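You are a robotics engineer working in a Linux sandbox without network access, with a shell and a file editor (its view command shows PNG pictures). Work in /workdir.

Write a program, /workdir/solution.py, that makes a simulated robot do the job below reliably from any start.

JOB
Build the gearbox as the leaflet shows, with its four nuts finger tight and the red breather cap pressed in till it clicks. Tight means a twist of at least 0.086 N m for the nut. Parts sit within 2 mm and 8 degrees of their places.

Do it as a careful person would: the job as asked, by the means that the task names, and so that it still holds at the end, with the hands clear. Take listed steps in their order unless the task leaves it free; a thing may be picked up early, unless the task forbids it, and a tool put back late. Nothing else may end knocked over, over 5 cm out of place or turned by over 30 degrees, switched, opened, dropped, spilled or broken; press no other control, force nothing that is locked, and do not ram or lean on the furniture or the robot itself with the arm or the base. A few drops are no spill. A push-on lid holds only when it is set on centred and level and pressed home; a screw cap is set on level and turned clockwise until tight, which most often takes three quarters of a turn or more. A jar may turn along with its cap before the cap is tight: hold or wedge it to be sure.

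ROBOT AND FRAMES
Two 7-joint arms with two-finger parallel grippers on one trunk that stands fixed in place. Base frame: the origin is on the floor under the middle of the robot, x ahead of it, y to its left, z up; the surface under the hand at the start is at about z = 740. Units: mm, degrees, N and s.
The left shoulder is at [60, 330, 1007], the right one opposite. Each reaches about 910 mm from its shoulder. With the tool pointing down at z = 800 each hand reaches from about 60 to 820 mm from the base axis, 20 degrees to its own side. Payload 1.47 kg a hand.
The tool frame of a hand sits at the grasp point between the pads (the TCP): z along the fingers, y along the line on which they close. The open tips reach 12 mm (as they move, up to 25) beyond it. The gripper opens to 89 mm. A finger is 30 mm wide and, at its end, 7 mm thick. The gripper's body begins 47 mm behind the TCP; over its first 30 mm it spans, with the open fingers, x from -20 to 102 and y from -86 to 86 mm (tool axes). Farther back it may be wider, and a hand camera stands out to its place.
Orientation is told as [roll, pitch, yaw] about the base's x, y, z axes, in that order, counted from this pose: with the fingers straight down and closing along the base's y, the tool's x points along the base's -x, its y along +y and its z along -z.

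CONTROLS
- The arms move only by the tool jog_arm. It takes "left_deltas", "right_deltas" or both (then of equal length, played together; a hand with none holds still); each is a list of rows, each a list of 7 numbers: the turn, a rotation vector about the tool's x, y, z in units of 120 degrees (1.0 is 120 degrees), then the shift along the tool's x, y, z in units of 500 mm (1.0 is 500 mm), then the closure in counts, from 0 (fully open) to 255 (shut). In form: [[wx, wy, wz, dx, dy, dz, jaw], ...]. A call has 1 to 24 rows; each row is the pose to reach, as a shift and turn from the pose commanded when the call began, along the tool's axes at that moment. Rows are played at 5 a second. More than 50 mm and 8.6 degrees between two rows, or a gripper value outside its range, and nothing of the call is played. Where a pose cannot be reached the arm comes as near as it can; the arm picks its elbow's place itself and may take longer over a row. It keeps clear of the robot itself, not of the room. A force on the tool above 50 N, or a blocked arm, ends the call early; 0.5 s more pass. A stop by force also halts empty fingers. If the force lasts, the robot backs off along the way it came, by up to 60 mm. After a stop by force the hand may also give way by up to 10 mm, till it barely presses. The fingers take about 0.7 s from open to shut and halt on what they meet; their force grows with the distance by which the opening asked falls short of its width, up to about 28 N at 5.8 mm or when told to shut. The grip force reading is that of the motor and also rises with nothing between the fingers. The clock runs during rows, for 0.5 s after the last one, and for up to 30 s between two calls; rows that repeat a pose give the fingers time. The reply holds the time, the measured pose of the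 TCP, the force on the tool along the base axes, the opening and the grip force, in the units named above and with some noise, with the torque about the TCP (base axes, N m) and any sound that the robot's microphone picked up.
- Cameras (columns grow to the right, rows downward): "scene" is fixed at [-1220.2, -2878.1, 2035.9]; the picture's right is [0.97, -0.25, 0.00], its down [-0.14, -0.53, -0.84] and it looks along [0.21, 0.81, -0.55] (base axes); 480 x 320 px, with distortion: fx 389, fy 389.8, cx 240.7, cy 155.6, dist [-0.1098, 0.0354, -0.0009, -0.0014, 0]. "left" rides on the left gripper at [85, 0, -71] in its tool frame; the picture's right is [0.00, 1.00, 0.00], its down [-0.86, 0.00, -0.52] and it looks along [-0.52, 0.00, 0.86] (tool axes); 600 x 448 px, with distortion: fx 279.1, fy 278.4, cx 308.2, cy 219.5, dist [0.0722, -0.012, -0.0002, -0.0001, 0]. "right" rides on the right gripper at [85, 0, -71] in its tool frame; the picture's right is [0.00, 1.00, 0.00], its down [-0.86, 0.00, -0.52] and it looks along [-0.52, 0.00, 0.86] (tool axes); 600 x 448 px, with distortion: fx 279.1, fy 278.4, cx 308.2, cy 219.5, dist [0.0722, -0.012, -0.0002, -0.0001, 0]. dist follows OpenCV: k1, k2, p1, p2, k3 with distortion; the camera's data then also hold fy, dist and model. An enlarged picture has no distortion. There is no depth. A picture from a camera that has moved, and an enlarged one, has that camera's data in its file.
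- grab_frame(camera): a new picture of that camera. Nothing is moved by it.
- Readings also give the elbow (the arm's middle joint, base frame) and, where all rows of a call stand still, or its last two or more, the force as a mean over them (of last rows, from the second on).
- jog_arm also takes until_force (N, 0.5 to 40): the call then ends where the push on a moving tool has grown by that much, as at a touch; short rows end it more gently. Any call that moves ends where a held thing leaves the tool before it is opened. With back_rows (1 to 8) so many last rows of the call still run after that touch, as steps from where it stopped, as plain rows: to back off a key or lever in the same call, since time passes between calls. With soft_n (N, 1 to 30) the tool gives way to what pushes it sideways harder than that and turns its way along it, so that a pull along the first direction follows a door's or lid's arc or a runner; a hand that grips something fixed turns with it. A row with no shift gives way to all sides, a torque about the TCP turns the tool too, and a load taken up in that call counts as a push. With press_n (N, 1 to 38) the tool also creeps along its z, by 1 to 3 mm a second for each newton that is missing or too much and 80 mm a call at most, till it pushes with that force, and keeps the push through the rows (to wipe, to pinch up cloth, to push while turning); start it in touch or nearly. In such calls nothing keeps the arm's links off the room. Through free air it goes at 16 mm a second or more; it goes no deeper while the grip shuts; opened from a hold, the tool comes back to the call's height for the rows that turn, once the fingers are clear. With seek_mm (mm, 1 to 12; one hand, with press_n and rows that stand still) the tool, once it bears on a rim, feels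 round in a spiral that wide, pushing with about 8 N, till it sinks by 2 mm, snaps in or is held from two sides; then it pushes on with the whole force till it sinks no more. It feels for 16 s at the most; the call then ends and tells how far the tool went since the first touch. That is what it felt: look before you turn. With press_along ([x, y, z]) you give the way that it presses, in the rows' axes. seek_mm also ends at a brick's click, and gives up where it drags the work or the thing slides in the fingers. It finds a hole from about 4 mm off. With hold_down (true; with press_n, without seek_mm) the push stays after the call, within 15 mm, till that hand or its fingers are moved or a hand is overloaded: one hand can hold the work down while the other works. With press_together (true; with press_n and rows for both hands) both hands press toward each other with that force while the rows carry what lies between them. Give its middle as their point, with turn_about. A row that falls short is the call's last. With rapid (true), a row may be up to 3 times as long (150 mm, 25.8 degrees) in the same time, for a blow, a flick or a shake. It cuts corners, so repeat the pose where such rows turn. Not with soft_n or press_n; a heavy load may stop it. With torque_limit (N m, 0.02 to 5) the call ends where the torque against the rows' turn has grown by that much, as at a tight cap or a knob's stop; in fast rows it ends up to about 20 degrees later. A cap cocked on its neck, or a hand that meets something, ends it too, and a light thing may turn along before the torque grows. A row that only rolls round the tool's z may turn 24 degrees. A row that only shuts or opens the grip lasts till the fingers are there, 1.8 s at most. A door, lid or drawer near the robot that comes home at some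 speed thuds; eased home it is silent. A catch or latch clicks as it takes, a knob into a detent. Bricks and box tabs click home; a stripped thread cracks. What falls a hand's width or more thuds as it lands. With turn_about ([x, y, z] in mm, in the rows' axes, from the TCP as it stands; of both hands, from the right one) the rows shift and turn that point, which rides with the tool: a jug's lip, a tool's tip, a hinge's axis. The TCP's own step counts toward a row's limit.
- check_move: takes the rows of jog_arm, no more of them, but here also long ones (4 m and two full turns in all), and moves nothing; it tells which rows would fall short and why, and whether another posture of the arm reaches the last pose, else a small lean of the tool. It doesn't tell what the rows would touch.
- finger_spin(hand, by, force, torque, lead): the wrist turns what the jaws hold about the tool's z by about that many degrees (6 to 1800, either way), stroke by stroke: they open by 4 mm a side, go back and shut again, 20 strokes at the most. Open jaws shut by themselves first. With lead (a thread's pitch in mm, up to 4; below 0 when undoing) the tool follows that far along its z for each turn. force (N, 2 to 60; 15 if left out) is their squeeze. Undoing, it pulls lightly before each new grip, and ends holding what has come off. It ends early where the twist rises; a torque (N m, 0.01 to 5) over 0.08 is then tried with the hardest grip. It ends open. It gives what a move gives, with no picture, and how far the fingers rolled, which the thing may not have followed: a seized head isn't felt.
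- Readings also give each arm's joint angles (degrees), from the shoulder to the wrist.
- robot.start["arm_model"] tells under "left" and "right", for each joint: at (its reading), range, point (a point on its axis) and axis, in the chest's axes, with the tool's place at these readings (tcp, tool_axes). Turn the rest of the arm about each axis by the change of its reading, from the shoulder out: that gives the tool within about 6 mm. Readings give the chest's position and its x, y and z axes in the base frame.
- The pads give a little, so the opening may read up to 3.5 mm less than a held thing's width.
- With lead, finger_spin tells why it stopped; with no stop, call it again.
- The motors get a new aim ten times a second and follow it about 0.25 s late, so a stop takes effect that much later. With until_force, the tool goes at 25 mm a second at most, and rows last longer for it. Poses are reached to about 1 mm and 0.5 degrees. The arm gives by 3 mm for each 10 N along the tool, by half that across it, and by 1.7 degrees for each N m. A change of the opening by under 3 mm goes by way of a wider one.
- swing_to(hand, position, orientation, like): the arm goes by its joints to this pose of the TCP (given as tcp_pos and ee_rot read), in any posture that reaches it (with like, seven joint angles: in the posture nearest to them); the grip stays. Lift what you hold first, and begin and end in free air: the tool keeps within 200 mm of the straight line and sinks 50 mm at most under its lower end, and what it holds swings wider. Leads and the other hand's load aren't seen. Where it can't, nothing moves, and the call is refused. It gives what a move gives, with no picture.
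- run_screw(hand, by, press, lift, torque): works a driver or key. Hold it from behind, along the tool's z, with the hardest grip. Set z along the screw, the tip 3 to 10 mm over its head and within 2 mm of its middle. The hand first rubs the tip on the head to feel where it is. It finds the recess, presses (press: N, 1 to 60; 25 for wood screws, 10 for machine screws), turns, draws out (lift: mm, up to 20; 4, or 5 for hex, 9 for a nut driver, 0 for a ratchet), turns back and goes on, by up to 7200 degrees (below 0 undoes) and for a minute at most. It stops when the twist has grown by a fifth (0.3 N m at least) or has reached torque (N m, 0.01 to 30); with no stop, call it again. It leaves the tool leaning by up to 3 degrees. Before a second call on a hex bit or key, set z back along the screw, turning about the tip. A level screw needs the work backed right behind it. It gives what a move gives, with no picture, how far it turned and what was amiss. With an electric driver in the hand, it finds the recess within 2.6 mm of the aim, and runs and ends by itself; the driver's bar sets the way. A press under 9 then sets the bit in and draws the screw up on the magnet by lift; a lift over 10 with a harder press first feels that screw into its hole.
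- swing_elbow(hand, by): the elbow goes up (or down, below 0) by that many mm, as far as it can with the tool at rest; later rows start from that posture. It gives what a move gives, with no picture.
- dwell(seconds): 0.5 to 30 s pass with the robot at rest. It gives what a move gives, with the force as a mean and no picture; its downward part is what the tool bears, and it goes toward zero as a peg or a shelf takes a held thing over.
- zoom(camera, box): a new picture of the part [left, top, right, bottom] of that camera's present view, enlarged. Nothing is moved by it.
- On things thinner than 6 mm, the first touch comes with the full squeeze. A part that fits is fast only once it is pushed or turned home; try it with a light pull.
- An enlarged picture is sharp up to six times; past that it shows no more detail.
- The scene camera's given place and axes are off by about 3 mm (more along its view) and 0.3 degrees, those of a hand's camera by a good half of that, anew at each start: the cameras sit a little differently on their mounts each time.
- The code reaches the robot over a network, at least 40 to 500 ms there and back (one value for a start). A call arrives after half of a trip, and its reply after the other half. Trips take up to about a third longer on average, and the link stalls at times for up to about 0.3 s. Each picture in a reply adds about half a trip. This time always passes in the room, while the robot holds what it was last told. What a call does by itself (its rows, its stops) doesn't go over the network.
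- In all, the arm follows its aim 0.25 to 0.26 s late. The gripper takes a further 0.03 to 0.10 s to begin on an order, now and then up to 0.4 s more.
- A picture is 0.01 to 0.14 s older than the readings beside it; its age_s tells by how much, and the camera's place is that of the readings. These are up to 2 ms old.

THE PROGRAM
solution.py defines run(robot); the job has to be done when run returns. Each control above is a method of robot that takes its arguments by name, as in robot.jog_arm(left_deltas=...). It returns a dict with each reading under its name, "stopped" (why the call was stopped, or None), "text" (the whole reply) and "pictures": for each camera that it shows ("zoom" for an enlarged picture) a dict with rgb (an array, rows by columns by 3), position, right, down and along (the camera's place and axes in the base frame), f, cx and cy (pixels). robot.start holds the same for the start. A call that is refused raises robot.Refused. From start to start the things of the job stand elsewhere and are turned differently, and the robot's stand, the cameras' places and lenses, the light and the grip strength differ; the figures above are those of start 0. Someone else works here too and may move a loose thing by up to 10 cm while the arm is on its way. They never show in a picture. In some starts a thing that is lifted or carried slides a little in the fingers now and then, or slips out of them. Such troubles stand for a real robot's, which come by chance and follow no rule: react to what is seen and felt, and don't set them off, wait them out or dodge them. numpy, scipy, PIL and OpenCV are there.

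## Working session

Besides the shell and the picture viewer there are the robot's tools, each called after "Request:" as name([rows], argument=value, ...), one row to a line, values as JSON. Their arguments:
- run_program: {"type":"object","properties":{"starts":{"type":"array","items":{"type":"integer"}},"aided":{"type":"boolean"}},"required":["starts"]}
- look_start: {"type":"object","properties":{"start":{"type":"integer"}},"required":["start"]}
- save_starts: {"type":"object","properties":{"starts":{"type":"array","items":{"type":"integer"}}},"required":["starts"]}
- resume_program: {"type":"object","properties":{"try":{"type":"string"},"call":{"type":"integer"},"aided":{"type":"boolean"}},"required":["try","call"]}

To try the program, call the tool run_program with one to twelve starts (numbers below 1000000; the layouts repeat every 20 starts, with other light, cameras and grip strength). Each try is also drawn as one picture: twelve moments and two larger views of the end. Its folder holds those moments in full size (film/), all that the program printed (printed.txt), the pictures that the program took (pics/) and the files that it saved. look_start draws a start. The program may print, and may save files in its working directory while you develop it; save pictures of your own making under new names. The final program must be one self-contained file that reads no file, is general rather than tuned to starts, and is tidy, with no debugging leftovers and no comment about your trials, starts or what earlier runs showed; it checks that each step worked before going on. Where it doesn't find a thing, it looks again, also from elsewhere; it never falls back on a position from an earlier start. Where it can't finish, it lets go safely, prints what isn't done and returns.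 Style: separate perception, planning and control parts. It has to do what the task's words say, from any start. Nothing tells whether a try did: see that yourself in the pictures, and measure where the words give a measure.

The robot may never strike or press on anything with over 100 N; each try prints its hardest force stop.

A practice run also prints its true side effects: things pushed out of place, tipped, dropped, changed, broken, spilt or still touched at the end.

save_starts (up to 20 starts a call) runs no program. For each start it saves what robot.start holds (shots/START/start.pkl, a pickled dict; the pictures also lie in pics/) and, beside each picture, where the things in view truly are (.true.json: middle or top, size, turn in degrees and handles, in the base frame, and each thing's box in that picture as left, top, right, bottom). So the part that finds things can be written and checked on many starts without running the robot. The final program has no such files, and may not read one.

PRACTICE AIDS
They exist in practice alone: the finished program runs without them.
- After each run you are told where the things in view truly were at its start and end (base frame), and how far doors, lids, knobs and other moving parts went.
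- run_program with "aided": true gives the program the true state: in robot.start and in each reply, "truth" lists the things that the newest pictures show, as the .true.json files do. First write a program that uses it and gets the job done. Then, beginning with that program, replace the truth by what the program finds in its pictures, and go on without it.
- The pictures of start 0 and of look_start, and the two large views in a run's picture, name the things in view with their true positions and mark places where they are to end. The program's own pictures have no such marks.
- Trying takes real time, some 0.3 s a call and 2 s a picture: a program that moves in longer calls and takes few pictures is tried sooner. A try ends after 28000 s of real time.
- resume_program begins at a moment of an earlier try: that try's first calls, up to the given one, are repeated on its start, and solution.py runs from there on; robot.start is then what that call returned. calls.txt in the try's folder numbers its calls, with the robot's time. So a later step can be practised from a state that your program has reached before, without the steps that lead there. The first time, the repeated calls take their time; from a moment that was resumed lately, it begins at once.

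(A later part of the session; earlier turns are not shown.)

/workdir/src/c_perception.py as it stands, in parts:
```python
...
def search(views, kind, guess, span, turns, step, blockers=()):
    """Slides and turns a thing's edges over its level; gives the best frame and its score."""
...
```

```bash
cd /workdir && cat src/c_perception.py | sed -n 1,400p
```

```text
# ======================================================================================
# Perception
# ======================================================================================

class View:
    """A picture together with the place of the camera that took it."""

    def __init__(self, picture, mount_error=np.zeros(6), bias=np.zeros(3), bench_colour=None):
        self.rgb = np.ascontiguousarray(picture["rgb"])
        axes = np.array([picture["right"], picture["down"], picture["along"]]).T
        self.told = frame(picture["position"])
        self.told[:3, :3] = Rotation.from_matrix(axes).as_matrix()
        self.focal = np.array([picture["f"], picture.get("fy", picture["f"])])
        self.centre = np.array([picture["cx"], picture["cy"]])
        self.distortion = np.asarray(picture.get("dist", (0.0, 0.0)))[:2]
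        self.clear = np.ones(self.rgb.shape[:2], np.uint8)
        self.blurred, self.bench_colour = {}, bench_colour
        self.correct(mount_error, bias)

    def correct(self, mount_error, bias):
        unbiased = frame(-bias) @ self.told
        self.tool = unbiased @ np.linalg.inv(CAMERA_MOUNT)
        self.camera = unbiased @ nudge(mount_error)
        self.eye = self.camera[:3, 3]

    def stretch(self, flat):
        squared = np.minimum(np.sum(flat * flat, axis=-1, keepdims=True), 3.0)
        return 1 + squared * (self.distortion[0] + squared * self.distortion[1])

    def project(self, points):
        local = (points - self.eye) @ self.camera[:3, :3]
        flat = local[..., :2] / np.maximum(local[..., 2:], 5.0)
        return flat * self.stretch(flat) * self.focal + self.centre

    def on_level(self, pixels, height):
        """Where the rays through these pixels meet the level plane at this height."""
        seen = flat = (np.asarray(pixels, float) - self.centre) / self.focal
        for _ in range(6):
            flat = seen / self.stretch(flat)
        rays = np.concatenate([flat, np.ones_like(flat[..., :1])], -1) @ self.camera[:3, :3].T
        return self.eye + rays * (height - self.eye[2]) / np.minimum(rays[..., 2:], -0.05)

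    def pixels_per_mm(self, point):
        return self.focal[0] / max((point - self.eye) @ self.camera[:3, 2], 50.0)

    def smoothed(self, sigma):
        """The picture on a scale on which edges count about alike in light and shade."""
        if sigma not in self.blurred:
            self.blurred[sigma] = cv2.GaussianBlur(np.log(self.rgb + np.float32(30)), (0, 0), sigma)
        return self.blurred[sigma]

    def covered_by(self, solids, margin):
        mask = np.zeros(self.rgb.shape[:2], np.uint8)
        for solid in solids:
            corners = np.clip(self.project(solid.hull(margin)), -20000, 20000).astype(np.int32)
            cv2.fillConvexPoly(mask, cv2.convexHull(corners), 1)
        return mask

    def fingers(self, opening):
        return [solid.moved(self.tool) for solid in finger_solids(opening)]

    def mask_hand(self, opening):
        self.clear = 1 - self.covered_by(self.fingers(opening), 4)
        self.clear[max(int(self.centre[1] + 0.73 * self.focal[1]), 0):] = 0
        return self


FIT = itemgetter(1)     # of a frame and its fit


def sample(image, pixels):
    pixels = pixels.astype(np.float32)
    return cv2.remap(image, pixels[..., 0], pixels[..., 1], cv2.INTER_LINEAR,
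                     borderMode=cv2.BORDER_CONSTANT if image.ndim == 2 else cv2.BORDER_REPLICATE)


def visible_edges(kind, placed, eye, blockers=()):
    """The edges of a thing that can be seen from the eye, in the thing's own frame."""
    inverse = np.linalg.inv(placed)
    eye = apply(inverse, eye)
    sideways = unit(np.cross(UP, eye))
    outline = [line(side * radius * sideways + UP * bottom, side * radius * sideways + UP * top,
                    int((top - bottom) / 1.5))
               for radius, bottom, top in kind.flanks for side in (-1, 1)]
    edges = np.vstack(kind.edges + outline)
    sight = edges[:, None, :3] + unit(eye - edges[:, None, :3]) * np.geomspace(1, 110, 36)[:, None]
    hidden = np.zeros(len(edges), bool)
    middle = sight.mean(axis=0)
    spread = np.linalg.norm(edges[:, :3] - edges[:, :3].mean(axis=0), axis=1).max()
    for solid in kind.solids + [blocker.moved(inverse) for blocker in blockers]:
        if solid.distance(middle).min() < spread:
            hidden |= solid.distance(sight).min(axis=1) < -0.3
    return edges[~hidden]


def doubled(along):
    """What edge_directions shows on an edge that runs along these vectors."""
    x, y = along[..., 0], along[..., 1]
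    return np.stack([y * y - x * x, -2 * x * y], axis=-1)


def gradients(image):
    return [cv2.Sobel(image, cv2.CV_32F, *order, scale=1 / 8) for order in ((1, 0), (0, 1))]


def contrast(image):
    return np.hypot(*gradients(image)).max(axis=-1)


def edge_directions(image, faint):
    """An image's gradients as doubled angles, of length one unless they are faint."""
    dx, dy = gradients(image)
    xx, yy, xy = (dx * dx).sum(-1), (dy * dy).sum(-1), (dx * dy).sum(-1)
    return np.dstack([xx - yy, 2 * xy]) / (xx + yy + faint ** 2)[..., None]


def direction_field(views, plane, half, step):
    """Edge directions in a square of a plane, averaged over the views."""
    ticks = np.arange(-half, half + 1) * step
    points = apply(plane, np.stack([*np.meshgrid(ticks, ticks), np.zeros((len(ticks),) * 2)], -1))
    total, weight = 0.0, 0.0
    for view in views:
        pixels = view.project(points)
        blur = float(np.clip(0.5 * step * view.pixels_per_mm(plane[:3, 3]), 0.6,
                             step * view.focal[0] / 250))
        flat = sample(view.smoothed(max(blur, 0.6)), pixels)
        seen = cv2.erode(sample(view.clear, pixels), np.ones((3, 3), np.uint8))
        total = total + edge_directions(flat, 0.04) * seen[..., None]
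        weight = weight + seen
    return (total / np.maximum(weight, min(len(views), 2))[..., None]).astype(np.float32)


def search(views, kind, guess, span, turns, step, blockers=()):
    """Slides and turns a thing's edges over its level; gives the best frame and its score."""
    plane = guess @ frame((0, 0, kind.level))
    eye = apply(np.linalg.inv(plane), views[0].eye)
    outlines = []
    for turn in turns:
        edges = visible_edges(kind, guess @ frame(yaw=turn),
                              views[0].eye if len(views) == 1 else apply(guess, UP * 1000), blockers)
        if len(edges) < 12:
            return guess, 0.0
        edges = moved_edges(edges, frame((0, 0, -kind.level), turn))
        ends = np.stack([edges[:, :3], edges[:, :3] + 0.01 * edges[:, 3:]])
        if len(views) == 1:
            ends = eye + (ends - eye) * eye[2] / (eye[2] - ends[..., 2:])
        outlines.append((ends[0, :, :2] / step, unit(ends[1, :, :2] - ends[0, :, :2])))
    size = int(max(np.abs(points).max() for points, _ in outlines)) + 2
    reach = int(span / step)
    field = cv2.GaussianBlur(direction_field(views, plane, size + reach, step), (0, 0), 0.6)
    best = (guess, -1.0)
    for turn, (points, along) in zip(turns, outlines):
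        template = np.zeros((2 * size + 1, 2 * size + 1, 2), np.float32)
        column, row = np.round(points + size).astype(int).T
        np.add.at(template, (row, column), doubled(along))
        _, score, _, at = cv2.minMaxLoc(cv2.matchTemplate(field, template, cv2.TM_CCORR))
        if score / len(points) > best[1]:
            shift = (np.array(at) - reach) * step
            best = (guess @ frame((*shift, 0), turn), score / len(points))
    return best


@dataclass
class EdgeMatch:
    """Model points of a thing, each paired with the nearest strong edge in one view."""
    view: View
    points: np.ndarray
    pixels: np.ndarray
    normals: np.ndarray
    weights: np.ndarray

    def misses(self, placed):
        offsets = self.view.project(apply(placed, self.points)) - self.pixels
        return np.sum(offsets * self.normals, axis=1)


def match_edges(view, edges, placed, reach):
    image = view.smoothed(0.9)
    points = apply(placed, edges[:, :3])
    pixels = view.project(points)
    inside = sample(view.clear, pixels[None])[0] > 0
    along = unit(view.project(points + 0.01 * edges[:, 3:] @ placed[:3, :3].T) - pixels)
    normals = along[:, ::-1] * [1, -1]
    scale = view.pixels_per_mm(points.mean(axis=0))
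    offsets = np.linspace(-1, 1, 41) * max(reach * scale, 2.0)
    probes = pixels[:, None] + normals[:, None] * offsets[:, None]

    def slope(direction):
        shift = 0.7 * direction[:, None]
        return np.linalg.norm(sample(image, probes + shift) - sample(image, probes - shift), axis=-1)

    across = slope(normals)
    peaks = np.zeros_like(across)
    peaks[:, 1:-1] = (across[:, 1:-1] >= across[:, :-2]) & (across[:, 1:-1] > across[:, 2:])
    peaks *= across * (across > 1.5 * slope(along))
    best = np.argmax(peaks * np.exp(-np.linspace(-1, 1, 41) ** 2), axis=1)
    rows = np.arange(len(best))
    weights = np.clip(peaks[rows, best] / 0.04 - 0.4, 0, 1) * inside
    return EdgeMatch(view, edges[:, :3], probes[rows, best], normals / scale, weights)


ON_ITS_FOOT = np.array([5.0, 5.0, 0.01, 0.01, 0.01, 20.0])


def refine(views, kind, guess, freedom=ON_ITS_FOOT, blockers=(), expected=None, pivot=None):
    """Fits a thing's edges to the views; gives its frame and the share of edges that fit.

    The freedom tells how far the thing may well have shifted and turned from the expected
    frame, along and about the axes of the pivot.
    """
    expected = guess if expected is None else expected
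    pivot = expected if pivot is None else pivot
    lever = np.linalg.inv(pivot) @ expected
    change, placed = change_between(pivot, guess @ np.linalg.inv(lever)), guess
    seen = {view: visible_edges(kind, guess, view.eye, blockers) for view in views}
    seen = {view: edges for view, edges in seen.items() if len(edges) >= 12}
    if not seen:
        return guess, 0.0
    for reach in (0.9, 0.6, 0.4, 0.3):
        matches = [match_edges(view, edges, placed, reach) for view, edges in seen.items()]
        weights = np.concatenate([match.weights for match in matches])

        def misses(trial):
            return np.concatenate([match.misses(pivot @ nudge(trial) @ lever) for match in matches])

        def residuals(step):
            return np.r_[soften(misses(change + step) * weights, reach / 4),
                         0.3 * (change + step) / freedom]

        change = change + least_squares(residuals, np.zeros(6), method="lm", max_nfev=70).x
        placed = pivot @ nudge(change) @ lever
    return placed, float(np.mean(weights * (np.abs(misses(change)) < 0.2 + 0.05 * len(views))))


def soften(misses, scale):
    """Residuals whose squares grow only slowly for outliers."""
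    return np.sign(misses) * scale * np.sqrt(np.log1p((misses / scale) ** 2))


def turns_of(kind, step):
    if not kind.look_period:
        return np.zeros(1)
    count = int(np.ceil(np.radians(kind.look_period) * kind.radius / (1.6 * step)))
    return np.arange(count) * kind.look_period / count


def locate(view, kind, guess, span, blockers=()):
    """The exact frame of a thing that stands near the guess, and how well it fits."""
    step = max(0.3, kind.radius / 60)
    alike = round(kind.look_period / kind.period) if kind.period else 1
    starts = [search([view], kind, guess, span, turns, step, blockers)[0]
              for turns in np.array_split(turns_of(kind, step), alike)]
    return max((refine([view], kind, start, blockers=blockers) for start in starts),
               key=FIT)


def agreement(view, field, edges, frames):
    """For each of many frames, how well the edges agree with those of an enlarged picture.

    The field holds the picture's edge directions, and a bonus for the part's own colour.
    """
    local = (np.linalg.inv(view.camera) @ frames).astype(np.float32)
    edges = np.swapaxes(edges, -1, -2).astype(np.float32)
    x, y, z = np.moveaxis(local[:, :3, :3] @ edges[..., :3, :] + local[:, :3, 3:], 1, 0)
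    dx, dy, dz = np.moveaxis(local[:, :3, :3] @ edges[..., 3:, :], 1, 0)
    x, y = x / z, y / z
    dx, dy = dx - x * dz, dy - y * dz
    seen = sample(field, np.stack([x, y], -1) * np.float32(view.focal) + np.float32(view.centre))
    return np.mean((seen[..., 0] * (dy * dy - dx * dx) - 2 * seen[..., 1] * dx * dy)
                   / (dx * dx + dy * dy + 1e-6) + seen[..., 2], axis=1)


def field_of(view, point, blur, spread, bonus=None):
    """A view's edge directions and a bonus, with picture and field blurred by so many mm."""
    scale = view.pixels_per_mm(point)
    sigma = round(max(blur * scale, 0.7), 1)
    inner = cv2.erode(view.clear, np.ones((3, 3), np.uint8), borderValue=0)
    field = np.dstack([edge_directions(view.smoothed(sigma), 0.03 / sigma),
                       0 * inner if bonus is None else bonus])
    return cv2.GaussianBlur(np.float32(field * inner[..., None]), (0, 0), spread * scale)


def climb(score, frames, spread, rounds, random):
    """Improves each frame by random trial steps of shrinking size; gives the best first."""
    for size in np.geomspace(1, 0.3, rounds):
        steps = random.normal(size=(len(frames), 16, 6)) * spread * size
        steps *= random.random(steps.shape) < 0.6
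        steps[:, 0] = 0
        trials = frames[:, None] @ nudge(steps)
        scores = score(trials.reshape(-1, 4, 4)).reshape(len(frames), -1)
        frames = trials[np.arange(len(frames)), scores.argmax(axis=1)]
    return frames[np.argsort(-scores.max(axis=1))]


def distinct(frames, count, gap):
    """The first frames whose places or axes differ from those of all before them."""
    keys, kept = np.hstack([frames[:, :3, 3], 4 * gap * frames[:, :3, 2]]), []
    for k, key in enumerate(keys):
        if len(kept) < count and (np.linalg.norm(keys[kept] - key, axis=1) > gap).all():
            kept.append(k)
    return frames[kept]


@lru_cache
def rough_outlines(kind, count):
    """A round part's outline about its middle, as seen from 0, 10, ... 180 degrees off its axis."""
    drums = [(solid.rounding - 1.5 * (kind in TEETH and solid.rounding > 15),
              *(solid.placed[2, 3] + np.array([-1, 1]) * solid.half[2])) for solid in kind.solids]
    rims = [(radius, end) for radius, *ends in drums for end in ends]
    rims += product(kind.bores, (0, kind.height))
    plain = Kind(kind.name, [circle(radius, end, count=int(4 * radius)) for radius, end in rims],
                 [cylinder(*drum) for drum in drums], kind.level, flanks=drums)
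    middle, outlines = frame(-UP * kind.height / 2), []
    for angle in np.clip(np.arange(0, 181, 10), 1, 179):
        edges = visible_edges(plain, middle, apply(frame(pitch=angle), 260 * UP))
        outlines.append(moved_edges(edges, middle)[np.arange(count) * len(edges) // count])
    return np.array(outlines, np.float32)


def outline_score(fields, kind, count):
    """A function that tells how well a round part's outline fits with its middle at some frames."""

    def score(frames):
        total, facing, axes = 0.0, frames.copy(), frames[:, :3, 2]
        for view, field in fields.items():
            sight = unit(view.eye - frames[:, :3, 3])
            facing[:, :3, 1] = unit(np.cross(axes, sight))
            facing[:, :3, 0] = np.cross(facing[:, :3, 1], axes)
            angles = np.degrees(np.arccos(np.clip(np.sum(sight * axes, axis=1), -1, 1)))
            outlines = rough_outlines(kind, count)[np.round(angles / 10).astype(int)]
            total = total + agreement(view, field, outlines, facing)
        return total

    return score


def guesses(masks, kind, centre, span, blockers, random):
    """Many frames in which a round part's middle might have come to rest near a place."""
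    thinnest = min(kind.grip_width, kind.height) / 2
    points = np.c_[centre[:2] + random.uniform(-span, span, (300000, 2)),
                   BENCH_HEIGHT + thinnest + 120 * random.random(300000) ** 2]
    against = 0
    for view, mask in masks.items():
        if not kind.colour:
            mask = contrast(view.smoothed(1.2)) > 0.025
        near = cv2.GaussianBlur(np.float32(mask), (0, 0),
                                0.2 * kind.grip_width * view.pixels_per_mm(centre))
        against = against + (sample(near, view.project(points).reshape(-1, 100, 2)).ravel() < 0.1)
    points = points[random.random(len(points)) < 0.2 ** (against ** 2)]
    room = room_at(points, blockers)
    points = points[(room > 0.6 * thinnest) & (room < kind.extent + GEAR_HEIGHT)]
    count = min(30000, 30 * len(points))
    leans = np.r_[random.normal(0, 8, count), random.normal(95, 5, count),
                  np.degrees(np.arccos(random.uniform(-1, 1, 2 * count)))]
    turns = spokes(random.uniform(0, 360, len(leans))) * leans[:, None]
    frames = nudge(np.hstack([random.choice(points, len(leans)), turns]))
    return frames[frames[:, 2, 3] - np.abs(frames[:, 2, 2]) * kind.height / 2 > BENCH_HEIGHT - 2]


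def likely_middles(views, kind, centre, span, blockers, tint, random):
    """The frames about a round part's middle in which its rough outline and colour fit best."""
    masks = {view: colour_masks(view)[kind.colour or "steel"] for view in views}
    frames = guesses(masks, kind, centre, span, blockers, random)
    if not len(frames):
        return frames
    blur = np.sqrt(kind.extent) / 3.2
    coarse, fine = (
        outline_score({view: field_of(view, centre, size, size / 2, tint * mask)
                       for view, mask in masks.items()}, kind, count)
        for size, count in ((blur, 32), (blur / 2, 80)))
    spread = blur * step_sizes(kind) * [1, 1, 1, 1, 1, 0]
    scores = np.concatenate([coarse(chunk) for chunk in np.array_split(frames, 30)])
    frames = distinct(frames[np.argsort(-scores)[:3000]], 250, 3 * blur)
    frames = distinct(climb(coarse, frames, 1.5 * spread, 8, random), 50, 2 * blur)
    frames = climb(fine, np.vstack([frames, frames @ frame(roll=180)]), spread, 12, random)
    if kind.reversible:
        frames[frames[:, 2, 2] < 0] @= frame(roll=180)
    core = np.outer(np.linspace(-0.4, 0.4, 9), UP * kind.height)
    free = [room_at(apply(middle, core), blockers).min() > -1 for middle in frames]
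    return distinct(frames[free], 8, 2 * blur)


def likely_covers(views, centre, span, blockers, random):
    """The frames about the cover's middle that fit best, each starting from one of its bosses."""
    middles = np.array([
        boss @ frame(UP * BOSS.height / 2, yaw) @ frame((0, -y, -COVER.height / 2))
        for boss in likely_middles(views, BOSS, centre, span, blockers, 0.0, random)
        if lean(boss) < 50 for _, y in SEATS for yaw in range(0, 360, 3)])
    edges = moved_edges(np.vstack(COVER.edges)[::3], frame(-UP * COVER.height / 2))
    fields = {view: field_of(view, centre, 0.5, 1.2) for view in views}

    def score(frames):
        return sum(agreement(view, field, edges, frames) for view, field in fields.items())

    if len(middles):
        middles = climb(score, middles[np.argsort(-score(middles))[:60]], 2 * step_sizes(COVER),
                        12, random)
    return distinct(middles, 6, 3) if len(middles) else []
```

```bash
cd /workdir && cat src/c_perception.py | sed -n 400,700p; cat dev/debug_head.py dev/build.py
```

```text
def step_sizes(kind):
    """Shifts and turns that each move a thing's edges by about a millimetre."""
    tilt = 70 / kind.extent
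    return np.array([1, 1, max(1.3, kind.height / 25), tilt, tilt, 60 / kind.radius])


def settle(fields, kind, middle, blockers, random):
    """Lets all of a thing's edges settle into ever sharper fields; gives its frame and score."""
    lowered = frame(-UP * kind.height / 2)
    seen = {view: visible_edges(kind, middle @ lowered, view.eye, blockers) for view in fields[0]}
    seen = {view: moved_edges(edges, lowered)[random.permutation(len(edges))[:150]]
            for view, edges in seen.items() if len(edges) >= 30}
    if len(seen) < 2:
        return middle @ lowered, 0.0
    middles = np.array([middle] * 4)
    for size, field in zip((1.0, 0.4), fields):
        def score(frames):
            return sum(agreement(view, field[view], edges, frames) for view, edges in seen.items())

        middles = climb(score, middles, size * step_sizes(kind), 7, random)[:2]
    return middles[0] @ lowered, score(middles)[0] / len(seen)


ANYHOW = np.array([5.0, 5.0, 5.0, 20.0, 20.0, 20.0])


def credit(views, kind, placed, blockers):
    """How much a fit counts: less where most of the thing is hidden, nothing below the bench."""
    shown, all_told = (sum(len(visible_edges(kind, placed, view.eye, solids)) for view in views)
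                       for solids in (blockers, []))
    sunk = room_at(apply(placed, np.vstack(kind.edges)[:, :3]), []).min() < -2.5
    return 0.0 if sunk or not shown else min(1.0, 2 * shown / all_told)


def locate_anyhow(views, kind, centre, span, blockers, hints=()):
    """The frame of a part that lies anyhow near a place, and how well it fits.

    The hints are frames to be tried besides those that the search comes up with.
    """
    random, best, halfway = np.random.default_rng(0), (None, 0.0), frame(UP * kind.height / 2)
    blockers = [solid for solid in blockers if solid.distance(centre) < 1.5 * span + 80]
    hints = [hint @ halfway for hint in hints if apart(hint @ halfway, frame(centre)) < 1.3 * span]
    fields = [{view: field_of(view, centre, 0.2, blur) for view in views} for blur in (0.6, 0.3)]
    period = 360 / TEETH[kind][0] if kind in TEETH else kind.period % 360
    for tint in (1.0, 0.5, 2.0) if kind.colour else (0.3, 0.0, 0.6):
        if kind is COVER:
            middles = likely_covers(views, centre, span, blockers, random)
        else:
            middles = likely_middles(views, kind, centre, span, blockers, tint, random)
        middles = [middle @ frame(yaw=turn) for middle in (*middles, *hints)
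                   for turn in np.unique(np.arange(3) / 3 * period)]
        found = [settle(fields, kind, middle, blockers, random) for middle in middles]
        for placed, _ in sorted(found, key=FIT)[-3:]:
            placed, fit = refine(views, kind, placed, ANYHOW, blockers)
            best = max(best, (placed, fit * credit(views, kind, placed, blockers)), key=FIT)
        global DBG; DBG = tint  #dbg
        if best[1] > 0.62:
            break
        jitter = nudge(random.normal(size=(8, 6)) * 2 * step_sizes(kind))
        hints = best[0] @ halfway @ jitter if best[1] > 0.3 else []
    return best


JUST_TAKEN = np.array([3.0, 0.7, 0.1, 0.3, 0.5, 2.0])
SAGGED = np.array([0.15, 0.7, 5.0, 0.3, 0.5, 2.0])
BETWEEN_PADS = np.array([5.0, 0.7, 5.0, 0.5, 15.0, 3.0])


def locate_held(view, held, width, likely):
    """Where a thing now is in the fingers (in the tool frame), and how well it fits.

    One picture hardly tells a shift along the pads from one toward their tips, so a change
    within the likely freedom is preferred unless another fits clearly better.
    """
    kind, expected, fingers = held.kind, view.tool @ held.placed, view.fingers(width + 0.8)
    pivot = view.tool @ frame((0, 0, tip_reach(width) - 6))
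    lever = np.linalg.inv(pivot) @ expected
    field = cv2.GaussianBlur(edge_directions(view.smoothed(1.0), 0.012), (0, 0), 1.5)
    shifts = np.array(list(product(np.arange(-10, 10.1, 0.5), [0.0], np.arange(-6, 14.1, 0.5))))
    changes, scores = [], []
    for tilt in np.arange(-24, 24.1, 2.0):
        placed = pivot @ frame(pitch=tilt) @ lever
        edges = moved_edges(visible_edges(kind, placed, view.eye, fingers), placed)[::2]
        if not len(edges):
            return held.placed, 0.0
        along = unit(view.project(edges[:, :3] + 0.01 * edges[:, 3:]) - view.project(edges[:, :3]))
        pixels = view.project(edges[:, :3] + (shifts @ view.tool[:3, :3].T)[:, None])
        scores.append(np.sum(sample(field, pixels) * doubled(along), axis=-1).mean(axis=1))
        changes.append(np.hstack([shifts, np.tile([0, tilt, 0], (len(shifts), 1))]))
    changes = np.array(changes)

    def best_within(freedom, starts):
        ranks = scores - 0.015 * np.sum((changes / freedom) ** 2, axis=-1)
        best = changes[np.arange(len(ranks)), ranks.argmax(axis=1)][np.argsort(-ranks.max(axis=1))]
        return max((refine([view], kind, pivot @ nudge(change) @ lever, freedom, fingers, expected,
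                           pivot) for change in best[:starts]), key=FIT)

    usual, other = best_within(likely, 1), best_within(BETWEEN_PADS, 3)
    note('   held', *[x for p, f in (usual, other) for x in (change_between(pivot, p @ np.linalg.inv(lever)), f)])  #dbg
    placed, fit = other if other[1] > usual[1] + 0.15 else usual
    return np.linalg.inv(view.tool) @ placed, fit


def locate_seated(views, kind, home, blockers):
    """The frame of a part that should sit at home, and how well it fits."""
    guess, _ = search(views[:1], kind, home, 4, np.arange(-10, 10.1), max(0.3, kind.radius / 100),
                      blockers)
    return refine(views, kind, guess, np.array([0.3, 0.3, 5, 1, 1, 20.0]), blockers, home)


def calibrate(views, readings, case):
    """Finds a hand camera's mount error and bias, and the case, from views round the case."""
    bias = np.mean([view.told[:3, 3] - apply(tool, CAMERA_MOUNT[:3, 3])
                    for view, tool in zip(views, readings)], axis=0)
    matches = []
    for view in views:
        view.correct(np.zeros(6), bias)
        placed, _ = search([view], CASE, case, 12, np.arange(-3, 3.1, 0.75), 0.5)
        placed, fit = refine([view], CASE, placed, np.array([5, 5, 3, 0.5, 0.5, 3.0]))
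        if fit > 0.4:
            edges = visible_edges(CASE, placed, view.eye)
            matches.append(match_edges(view, edges[edges[:, 2] == CASE_RINGS],
                                       placed, 0.4))
    if len(matches) < 3:
        return None

    def residuals(trial):
        for match in matches:
            match.view.correct(trial[:6], bias)
        placed = case @ frame((*trial[6:8], 0), trial[8])
        misses = np.concatenate([match.misses(placed) * match.weights for match in matches])
        return np.r_[soften(misses, 0.15), 0.1 * trial[:3], 0.8 * trial[3:6]]

    solved = least_squares(residuals, np.zeros(9)).x
    return solved[:6], bias, case @ frame((*solved[6:8], 0), solved[8])


def bench_colour(view):
    """The colour of the bench top, which is most of what is bright in a wide view."""
    pixels = view.rgb[view.clear > 0][::7].astype(np.float32)
    brightness = pixels.sum(axis=1)
    return np.median(pixels[brightness > 0.8 * np.percentile(brightness, 85)], axis=0)


def colour_masks(view):
    """Pixel masks of the parts' colours, judged against the bench top's own colour."""
    rgb = cv2.GaussianBlur(view.rgb.astype(np.float32), (0, 0), 0.7)
    bench = bench_colour(view) if view.bench_colour is None else view.bench_colour
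    red, green, blue = np.moveaxis(np.log((rgb + 8) / (bench + 8)), -1, 0)
    masks = {"blue": (blue - red > 0.4) & (blue - green > 0.2),
             "red": (red - green > 0.35) & (red - green > 2 * (green - blue)),
             "yellow": (green - blue > 0.2) & (red - green > -0.03) & (red - blue > 0.3),
             "green": (green - red > 0.12) & (blue - green < 0.1),
             "dark": np.maximum(red, blue) < -0.95}
    masks["black"] = (green < -1.0) & (2 * green - red - blue < 0.12)
    masks["steel"] = ~(masks["blue"] | masks["red"] | masks["yellow"] | masks["green"])
    return masks


def yellow_share(views, placed, mark):
    """How yellow the views are, on average, along a mark on the case or the cover."""
    points = apply(placed, np.add(mark, np.outer(np.linspace(-15, 15, 7), [1, 0, 0])))
    return np.mean([sample(colour_masks(view)["yellow"].astype(np.float32),
                           view.project(points)[None]) for view in views])


def find_marked(views, kind, centre, span):
    """Finds the case or the cover by its rings, and its heading by the yellow mark."""
    mark = (0, 89.2, CASE_FLOOR) if kind is CASE else (0, 73.9, COVER_PLATE)
    rings = Kind(kind.name, [moved_edges(ring, frame((0, -SEATS[1][1], 0)))
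                             for ring in seat_rings(kind.level)], [], kind.level)
    middle, _ = search(views, rings, frame((*centre[:2], BENCH_HEIGHT)), span,
                       np.arange(0, 180, 3.0), 1.6)
    middle, score = search(views, rings, middle, 6, np.arange(-3, 3.1, 0.75), 0.8)
    ways = [middle @ frame(yaw=turn) @ frame((0, -SEATS[1][1], 0)) for turn in (0, 180)]
    shares = [yellow_share(views, way, mark) for way in ways]
    note('marked', kind.name, score, shares, ways[np.argmax(shares)][:3, 3], heading(ways[np.argmax(shares)]))  #dbg
    return Thing(kind, ways[np.argmax(shares)]) if score > 0.3 and max(shares) > 0.03 else None


def find_leaflet(views, case):
    """Finds the foot of the leaflet, which stands behind the case."""
    placed, score = search(views, LEAFLET, case @ frame((230, 0, 0)), 190,
                           np.arange(-32, 32.1, 0.6), 2.0)
    note('leaflet', score, placed[:3, 3], heading(placed))  #dbg
    return Thing(LEAFLET, placed) if score > 0.3 else None


def on_bench(case, points, margin=0.0):
    """Whether points lie on the stretch of bench round the case that the parts are laid out on."""
    x, y, _ = np.moveaxis(apply(np.linalg.inv(case), points), -1, 0)
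    return (x > margin - 212) & (x < 420 - margin) & (np.abs(y) < 630 - margin)


def blobs(mask, closing):
    kernel = cv2.getStructuringElement(cv2.MORPH_ELLIPSE, (closing, closing))
    closed = cv2.morphologyEx(mask.astype(np.uint8), cv2.MORPH_CLOSE, kernel)
    for contour in cv2.findContours(closed, cv2.RETR_EXTERNAL, cv2.CHAIN_APPROX_NONE)[0]:
        if len(contour) >= 12:
            yield contour


def spot_patches(view, case, solids):
    """The patches on the bench in a wide view, clear of the solids: their kinds and middles."""
    pixels = np.dstack(np.indices(view.clear.shape)[::-1])
    ground = view.on_level(pixels, BENCH_HEIGHT)
    steep = unit(view.eye - ground)[..., 2] > 0.55
    usable = view.clear & (1 - view.covered_by(solids, 6)) & on_bench(case, ground) & steep
    inner = cv2.erode(usable, np.ones((3, 3), np.uint8), borderValue=0)
    masks = colour_masks(view)
    busy = np.any([contrast(view.smoothed(0.8)) > 0.045,
                   *(masks[colour] for colour in ("blue", "red", "yellow", "dark"))], axis=0)
    for contour in blobs(busy & (usable > 0), 3):
        outline = contour[:, 0]
        filled = cv2.drawContours(np.zeros_like(usable), [contour], 0, 1, -1)
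        share = {name: mask[filled > 0].mean() for name, mask in masks.items()}
        flat = view.on_level(outline, BENCH_HEIGHT + 8)[:, :2].astype(np.float32)
        area = cv2.contourArea(flat) * unit(view.eye - np.r_[flat.mean(axis=0), BENCH_HEIGHT])[2]
        kind, colour = classify(share, area, 1 - inner[outline[:, 1], outline[:, 0]].mean())
        depth = cv2.distanceTransform(filled, cv2.DIST_L2, 3)
        core = masks[colour] & (filled > 0) if colour else depth > 0.75 * depth.max()
        if area > 80:
            level = 0.6 * kind.level if kind else 8
            yield kind, view.on_level(pixels[core].mean(axis=0), BENCH_HEIGHT + level) - UP * level


def classify(share, area, cut):
    """The kind of part that a patch is, if any, and the colour that marks its middle."""
    if cut > 0.3:
        return None, None
    if share["yellow"] > 0.3 and 1200 < area < 5500:
        return LARGE_GEAR, "yellow"
    if share["red"] > 0.2 and 120 < area < 1000:
        return CAP, "red"
    if share["blue"] > 0.08 and 350 < area < 1700:
        return BEARING, "blue"
    if max(share["yellow"], share["red"], share["blue"], share["green"]) > 0.25:
        return None, None
    if share["dark"] > 0.2 and 550 < area < 1900:
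        return SMALL_GEAR, "dark"
    if cut < 0.1 and 110 < area < 600:
        return NUT, None
    if cut < 0.2 and 650 < area < 2200:
        return PINION_SHAFT, None
    return None, None


def spot_in_all(views, case, solids):
    """Joins the views' patches into things, of no kind where none is plain; the surest first."""
    groups = []
    for view in views:
        for kind, middle in spot_patches(view, case, solids):
            group = next((g for g in groups if np.linalg.norm(g[0][1] - middle) < 18), None)
            if group is None:
                groups.append(group := [])
            group.append((kind, middle))
    things = []
    for group in sorted(groups, key=len, reverse=True):
        kinds = [kind for kind, _ in group if kind]
        kind = max(kinds, key=kinds.count, default=None)
        middle = np.median([middle for seen, middle in group if seen is kind], axis=0)
        things.append(Thing(kind, frame(middle)))
        things[-1].count = len(group)  #dbg
    return things


def best_view(views, thing, blockers):
    """The wide view that shows most of a thing, from close by."""
    def merit(view):
        points = apply(thing.placed, np.vstack(thing.kind.edges)[::9, :3])
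        clear = sample(view.clear, view.project(points)[None])[0]
        sight = points[:, None] + unit(view.eye - points)[:, None] * np.arange(10, 200, 4)[:, None]
        shown = room_at(sight.reshape(-1, 3), blockers).reshape(len(points), -1).min(axis=1) > 0
        return np.mean(clear * shown) ** 2 / np.linalg.norm(view.eye - thing.position)

    return max(sorted(views, key=lambda view: apart(view.camera, thing.placed))[:5], key=merit)


def find_block(views, case):
    """Finds the blue block in which the two plain shafts stand."""
    patches = []
    for view in views:
        for contour in blobs(colour_masks(view)["blue"] & (view.clear > 0), 5):
            flat = view.on_level(contour[:, 0], BENCH_HEIGHT + BLOCK.level)
            area = cv2.contourArea(flat[:, :2].astype(np.float32))
            if 4000 < area < 18000 and on_bench(case, flat, -20).all():
                patches.append((abs(area - 11500), tuple(flat.mean(axis=0)[:2])))
    if not patches:
        return None
    placed, _ = search(views, BLOCK, frame((*min(patches)[1], BENCH_HEIGHT)), 70,
                       np.arange(-90, 90, 1.5), 1.6)
    placed, score = search(views, BLOCK, placed, 5, np.arange(-2, 2.1, 0.5), 0.8)
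    note('block', score, placed[:3, 3], heading(placed))  #dbg
    return Thing(BLOCK, placed) if score > 0.3 else None

import pickle, time as _time
np.set_printoptions(suppress=True, precision=2, linewidth=220)
_LOG = open('log.txt', 'w')
DEBUG_BLOBS = None
_CALLS = [0, 0.0]
def note(*a):
    print(f'[{_CALLS[0]} {_CALLS[1]:.0f}s]', *[round(float(x), 2) if isinstance(x, (float, np.floating)) else x for x in a], file=_LOG, flush=True)
def snap(view, kind, placed, tag, blockers=()):
    im = view.rgb.copy()
    im[view.clear == 0] //= 2
    for u, v in view.project(apply(placed, visible_edges(kind, placed, view.eye, blockers)[:, :3])):
        if 0 <= u < im.shape[1] - 1 and 0 <= v < im.shape[0] - 1: im[int(v):int(v) + 2, int(u):int(u) + 2] = (0, 255, 0)
    cv2.imwrite(f's{_CALLS[0]:03d}_{tag}_{kind.name.replace(" ", "")}.jpg', im[..., ::-1])
    with open('snaps.pkl', 'ab') as f:
        pickle.dump((_CALLS[0], tag, kind.name, placed, view.camera, view.tool), f)
class Logged:
    def __init__(self, robot):
        self._robot = robot; self.start = robot.start; self.Refused = robot.Refused
        self._file = open('replies.txt', 'w')
    def __getattr__(self, name):
        def call(**k):
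            _CALLS[0] += 1
            r = getattr(self._robot, name)(**k)
            _CALLS[1] = r.get('clock', _CALLS[1])
            side = k.get('hand') or k.get('camera') or ('left' if 'left_deltas' in k else 'right')
            other = 'left' if side == 'right' else 'right'
            text = ' | '.join(l for l in r['text'].splitlines() if not l.startswith((other + '_', 'chest')))
            print(_CALLS[0], name, {a: (len(b), round(b[-1][-1])) if a.endswith('deltas') else b for a, b in k.items()}, text.replace(side + '_', ''), file=self._file, flush=True)
            return r
        return call

_KINDS = {k.name: k for k in list(globals().values()) if isinstance(k, Kind)}
_T = lambda t: (t.kind.name, t.placed)
def bench_state(b):
    return dict(case=b.case.placed, origin=b.origin, furniture=[_T(t) for t in b.furniture.values()], loose=[_T(t) for t in b.loose],
        fitted={s.name: _T(t) for s, t in b.fitted.items()}, mishaps=b.mishaps)
def keep(tag, views, kind, centre, placed, fit, bench):
    note(tag, kind.name, centre, *([Thing(kind, placed).middle, lean(placed)] if placed is not None else []), 'fit', fit)
    pickle.dump(dict(views=[{k: x for k, x in vars(v).items() if k != 'blurred'} for v in views], kind=kind.name, centre=centre, placed=placed, fit=fit, bench=bench_state(bench)),
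                open(f'{tag}_{_CALLS[0]}_{kind.name.replace(" ", "")}.pkl', 'wb'))
    if placed is not None:
        for k, v in enumerate(views): snap(v, kind, placed, f'{tag}{k}', bench.solids())
def save_state(job):
    if any(a.held for a in job.arms.values()): return
    pickle.dump(dict(bench_state(job.bench), surveys=job.surveys,
        arms={s: {k: v for k, v in vars(a).items() if k not in ('robot', 'lens', 'held', 'reading', 'grip')} | dict(reading={k: v for k, v in a.reading.items() if k != 'pictures'}) for s, a in job.arms.items()}),
        open(f'state_{_CALLS[0]}.pkl', 'wb'))
def load_bench(d, slots):
    T = lambda t: Thing(_KINDS[t[0]], t[1])
    b = Bench(Thing(CASE, d['case']), slots); b.origin = d['origin']
    b.furniture = {_KINDS[t[0]]: T(t) for t in d['furniture']}; b.loose = [T(t) for t in d['loose']]
    b.fitted = {s: T(d['fitted'][s.name]) for s in slots if s.name in d['fitted']}; b.mishaps = d.get('mishaps', [])
    return b
def resumed(robot, state, call):
    d = pickle.loads(state)
    robot = Logged(robot); _CALLS[0] = call
    robot.start = dict(d['arms']['left']['reading'], pictures={s: robot.grab_frame(camera=s)['pictures'][s] for s in SIDE_SIGN})
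    job = Job(robot); job.bench = load_bench(d, job.slots); job.surveys = d.get('surveys', 1)
    for s, a in job.arms.items(): vars(a).update(d['arms'][s])
    return job
import sys,glob
# build.py [final] [tail.py]
final='final' in sys.argv
src=''.join(open(f).read() for f in sorted(glob.glob('/workdir/src/*.py')))
if final: src=''.join(l for l in src.splitlines(True) if not l.rstrip().endswith('#dbg'))
else: src+='\n\n'+open('/workdir/dev/debug_head.py').read()
for a in sys.argv[1:]:
    if a.endswith('.py'): src+='\n\n'+open(a).read()
compile(src,'solution.py','exec')
open('/workdir/solution.py','w').write(src)
print(len(src.splitlines()),'lines')
```

```bash
cd /workdir; ls runs; grep -h "tighten" runs/013*/log.txt | cut -c1-140
```

```text
002_start1
003_start0
004_start0
005_start0
005_start1
005_start9
006_start10
006_start13
006_start15
006_start17
006_start4
006_start7
007_start0
007_start1
008_start10
008_start13
008_start4
009_start20
009_start21
009_start25
009_start28
009_start29
009_start31
009_start35
009_start37
010_start0
010_start1
010_start10
010_start13
010_start37
010_start4
010_start9
011_start1
012_start20
013_start40
013_start44
013_start57
[565 1149s]    tighten 3 [0.14 0.09 0.04] 13.2
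[569 1152s]    tighten 6 [0.14 0.11 0.08 0.06] 13.2
[574 1157s]    tighten 9 [0.2  0.09 0.11 0.1  0.12] 13.2
[628 1290s]    tighten 3 [0.11] 13.2
[632 1294s]    tighten 6 [0.19 0.09 0.11 0.04] 13.2
[635 1296s]    tighten 9 [0.14 0.09 0.09] 13.2
[640 1301s]    tighten 12 [0.23 0.08 0.11 0.11 0.14] 13.2
[698 1445s]    tighten 3 [0.12 0.  ] 13.2
[700 1447s]    tighten 6 [0.14 0.08] 13.2
[702 1449s]    tighten 9 [0.13 0.06] 13.2
[706 1453s]    tighten 12 [0.21 0.08 0.09 0.03] 13.2
[711 1457s]    tighten 15 [0.18 0.13 0.1  0.14 0.12] 13.2
[767 1596s]    tighten 3 [0.12 0.02] 13.1
[771 1600s]    tighten 6 [0.17 0.09 0.08 0.07] 13.1
[776 1604s]    tighten 9 [0.15 0.14 0.08 0.09 0.08] 13.1
[781 1609s]    tighten 12 [0.21 0.15 0.08 0.07 0.14] 13.1
[474 1064s]    tighten 3 [0.13 0.04] 13.1
[476 1066s]    tighten 6 [0.12 0.09] 13.1
[481 1071s]    tighten 9 [0.18 0.13 0.09 0.03 0.13] 13.1
[486 1077s]    tighten 12 [0.15 0.14 0.1  0.11 0.1 ] 13.3
[538 1217s]    tighten 3 [0.07] 12.8
[539 1218s]    tighten 6 [0.08] 12.8
[540 1219s]    tighten 9 [0.1] 12.8
[542 1221s]    tighten 12 [0.12 0.06] 12.8
[544 1224s]    tighten 15 [0.11 0.05] 12.8
[546 1226s]    tighten 18 [0.16 0.05] 12.8
[551 1231s]    tighten 21 [0.17 0.09 0.09 0.12 0.16] 13.3
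[605 1376s]    tighten 3 [0.09] 13.4
[607 1379s]    tighten 6 [0.13 0.08] 13.4
[612 1384s]    tighten 9 [0.2  0.14 0.1  0.11 0.11] 13.4
[667 1533s]    tighten 3 [0.08] 13.3
[668 1534s]    tighten 6 [0.1] 13.3
[669 1536s]    tighten 9 [0.11] 13.3
[674 1541s]    tighten 12 [0.14 0.08 0.14 0.14 0.15] 13.2
[705 1437s]    tighten 3 [0.09] 13.3
[706 1438s]    tighten 6 [0.1] 13.3
[711 1442s]    tighten 9 [0.19 0.13 0.09 0.09 0.11] 13.3
[784 1628s]    tighten 3 [0.11 0.1 ] 13.2
[785 1629s]    tighten 6 [0.1] 13.2
[790 1633s]    tighten 9 [0.2  0.14 0.09 0.16 0.13] 13.2
[847 1768s]    tighten 3 [0.07] 13.2
[848 1769s]    tighten 6 [0.1] 13.2
[849 1770s]    tighten 9 [0.11] 13.2
[852 1773s]    tighten 12 [0.12 0.14 0.01] 13.2
[857 1777s]    tighten 15 [0.13 0.11 0.13 0.12 0.15] 13.7
[915 1916s]    tighten 3 [0.12 0.07] 13.0
[920 1920s]    tighten 6 [0.15 0.09 0.13 0.11 0.15] 13.0
```

```bash
cd /workdir && grep -E "stroke|tighten" runs/013_start44/log.txt | cut -c1-200 | sed -n 18,56p; python3 - <<'E'
import re,glob,numpy as np
for f in sorted(glob.glob('runs/013*/replies.txt')):
    z=[]
    for l in open(f):
        m=re.search(r'ft_torque: \[([^\]]*)\]',l); w=re.search(r'width: ([\d.]+)',l)
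        if m and w and float(w.group(1))>60: z.append([float(x) for x in m.group(1).split(',')])
    z=np.array(z); print(f,len(z),z.mean(0),z.std(0))
E
```

```text
[470 1056s] stroke 64.5 120.0 [-0.77  0.21 -0.28  0.3  -0.3   0.3 ] [-4.6 -3.4  1.7] 0.01 13.1 None
[472 1061s] stroke 64.09 10.58 [-0.12  0.34  0.36 -0.3   0.1   0.08] [-0.3  0.7  0.2] -0.04 13.1 stopped in row 3 (right hand): the torque grew by the amount asked; the commanded pose is now the measu
[474 1064s]    tighten 3 [0.13 0.04] 13.1
[476 1066s]    tighten 6 [0.12 0.09] 13.1
[481 1071s]    tighten 9 [0.18 0.13 0.09 0.03 0.13] 13.1
[486 1077s]    tighten 12 [0.15 0.14 0.1  0.11 0.1 ] 13.3
[503 1113s] stroke 71.46 120.0 [-0.75 -0.06  0.03  0.21 -0.19 -0.05] [-1.8 -1.7  1. ] -0.0 13.4 None
[505 1119s] stroke 71.05 120.0 [-0.85 -0.16  0.08 -0.09 -0.19  0.45] [-0.9 -1.2 -0.1] -0.01 12.7 None
[507 1125s] stroke 70.63 120.0 [-0.35 -0.36  1.09  0.01 -0.09  0.25] [-2.1 -1.1  2.3] -0.02 12.7 None
[509 1131s] stroke 70.21 120.0 [-0.35 -0.16 -0.39  0.21 -0.19  0.35] [-1.7 -0.9 -0.2] -0.01 12.7 None
[511 1136s] stroke 69.8 120.0 [ 0.45 -0.26 -0.37  0.21 -0.19 -0.15] [-0.4 -3.   1.3] 0.06 13.0 None
[513 1141s] stroke 69.38 120.0 [ 0.75 -0.26  0.24  0.21 -0.29  0.15] [ 0.1 -1.1  2.4] 0.0 13.0 None
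[515 1147s] stroke 68.96 120.0 [ 0.25 -0.16 -0.34  0.31 -0.29  0.35] [ 0.6 -1.   0.7] -0.01 13.0 None
[517 1152s] stroke 68.55 120.0 [-0.45 -0.06 -0.32  0.11 -0.49 -0.15] [-2.3 -2.   2.4] 0.04 13.2 None
[519 1157s] stroke 68.13 120.0 [ 0.55 -0.16 -0.91  0.21 -0.09 -0.15] [-3.7 -3.3  3.3] -0.01 12.7 None
[521 1163s] stroke 67.71 120.0 [-0.45 -0.06  0.11  0.11 -0.29 -0.25] [-1.6 -1.4  2.5] -0.0 12.6 None
[523 1168s] stroke 67.3 120.0 [-2.15  0.54 -1.17  0.11 -0.39  0.55] [-2.  -1.3 -0.1] -0.04 13.1 None
[525 1174s] stroke 66.88 120.0 [ 0.65 -0.16 -0.76  0.11 -0.39  0.15] [-3.2 -2.6  1. ] 0.02 13.3 None
[527 1180s] stroke 66.46 120.0 [ 0.55 -0.36 -0.54  0.31 -0.19  0.05] [ 2.6 -1.5  0.1] 0.03 13.0 None
[529 1185s] stroke 66.05 120.0 [ 0.55 -0.16 -0.92  0.11 -0.19  0.05] [ 0.9 -1.5  2. ] -0.0 12.9 None
[531 1191s] stroke 65.63 120.0 [-0.55  0.04 -1.21  0.31 -0.29  0.15] [-2.9 -4.6  0.5] -0.02 13.1 None
[533 1199s] stroke 65.21 120.0 [-0.15  0.14 -0.39  0.21 -0.39  0.35] [-2.5 -3.4 -0.6] -0.02 12.6 None
[535 1207s] stroke 64.8 120.0 [-0.25 -0.06  0.03  0.31 -0.29  0.05] [-1.8 -3.8  0. ] -0.01 12.6 None
[537 1215s] stroke 64.38 119.32 [ 0.55 -0.04 -0.76  0.41 -0.19  0.07] [ 0.4 -1.5  0.5] -0.05 13.1 stopped in row 15 (right hand): the torque grew by the amount asked; the commanded pose is now the mea
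[538 1217s]    tighten 3 [0.07] 12.8
[539 1218s]    tighten 6 [0.08] 12.8
[540 1219s]    tighten 9 [0.1] 12.8
[542 1221s]    tighten 12 [0.12 0.06] 12.8
[544 1224s]    tighten 15 [0.11 0.05] 12.8
[546 1226s]    tighten 18 [0.16 0.05] 12.8
[551 1231s]    tighten 21 [0.17 0.09 0.09 0.12 0.16] 13.3
[568 1272s] stroke 71.71 120.0 [ 0.24  0.32  0.01 -0.06  0.06 -0.01] [ 2.9  0.5 -0.6] 0.01 13.2 None
[570 1277s] stroke 71.29 120.0 [-0.16 -0.38 -0.17  0.04 -0.24 -0.01] [ 0.1 -2.6 -0.2] 0.04 13.1 None
[572 1282s] stroke 70.87 120.0 [ 0.14  0.12 -0.25  0.14 -0.04  0.09] [ 0.1 -2.7  0.1] -0.0 12.7 None
[574 1288s] stroke 70.46 120.0 [ 0.14  1.12  0.17 -0.06  0.46 -0.01] [4.2 4.4 0.2] -0.02 12.7 None
[576 1294s] stroke 70.04 120.0 [-0.26 -0.48  0.58  0.24 -0.04 -0.11] [ 0.4 -1.   2. ] 0.02 12.7 None
[578 1299s] stroke 69.62 120.0 [-0.36 -0.88  0.1   0.14 -0.04  0.19] [ 0.6 -0.7  0.1] -0.04 12.7 None
[580 1305s] stroke 69.21 120.0 [ 0.04 -0.08 -0.18  0.04  0.36  0.19] [1.4 0.5 0.4] -0.03 12.7 None
[582 1310s] stroke 68.79 120.0 [-0.36 -1.28  0.03  0.14 -0.14  0.29] [ 0.1 -5.8  1.5] -0.0 12.7 None
runs/013_start40/replies.txt 140 [-0.00235714  0.001      -0.00157143] [0.01980659 0.01986742 0.01950353]
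runs/013_start44/replies.txt 82 [ 0.00073171 -0.00158537  0.0004878 ] [0.0198642  0.02149699 0.02129367]
runs/013_start57/replies.txt 152 [-4.56506178e-19  9.86842105e-04  6.57894737e-04] [0.02071104 0.01989313 0.01848438]
```

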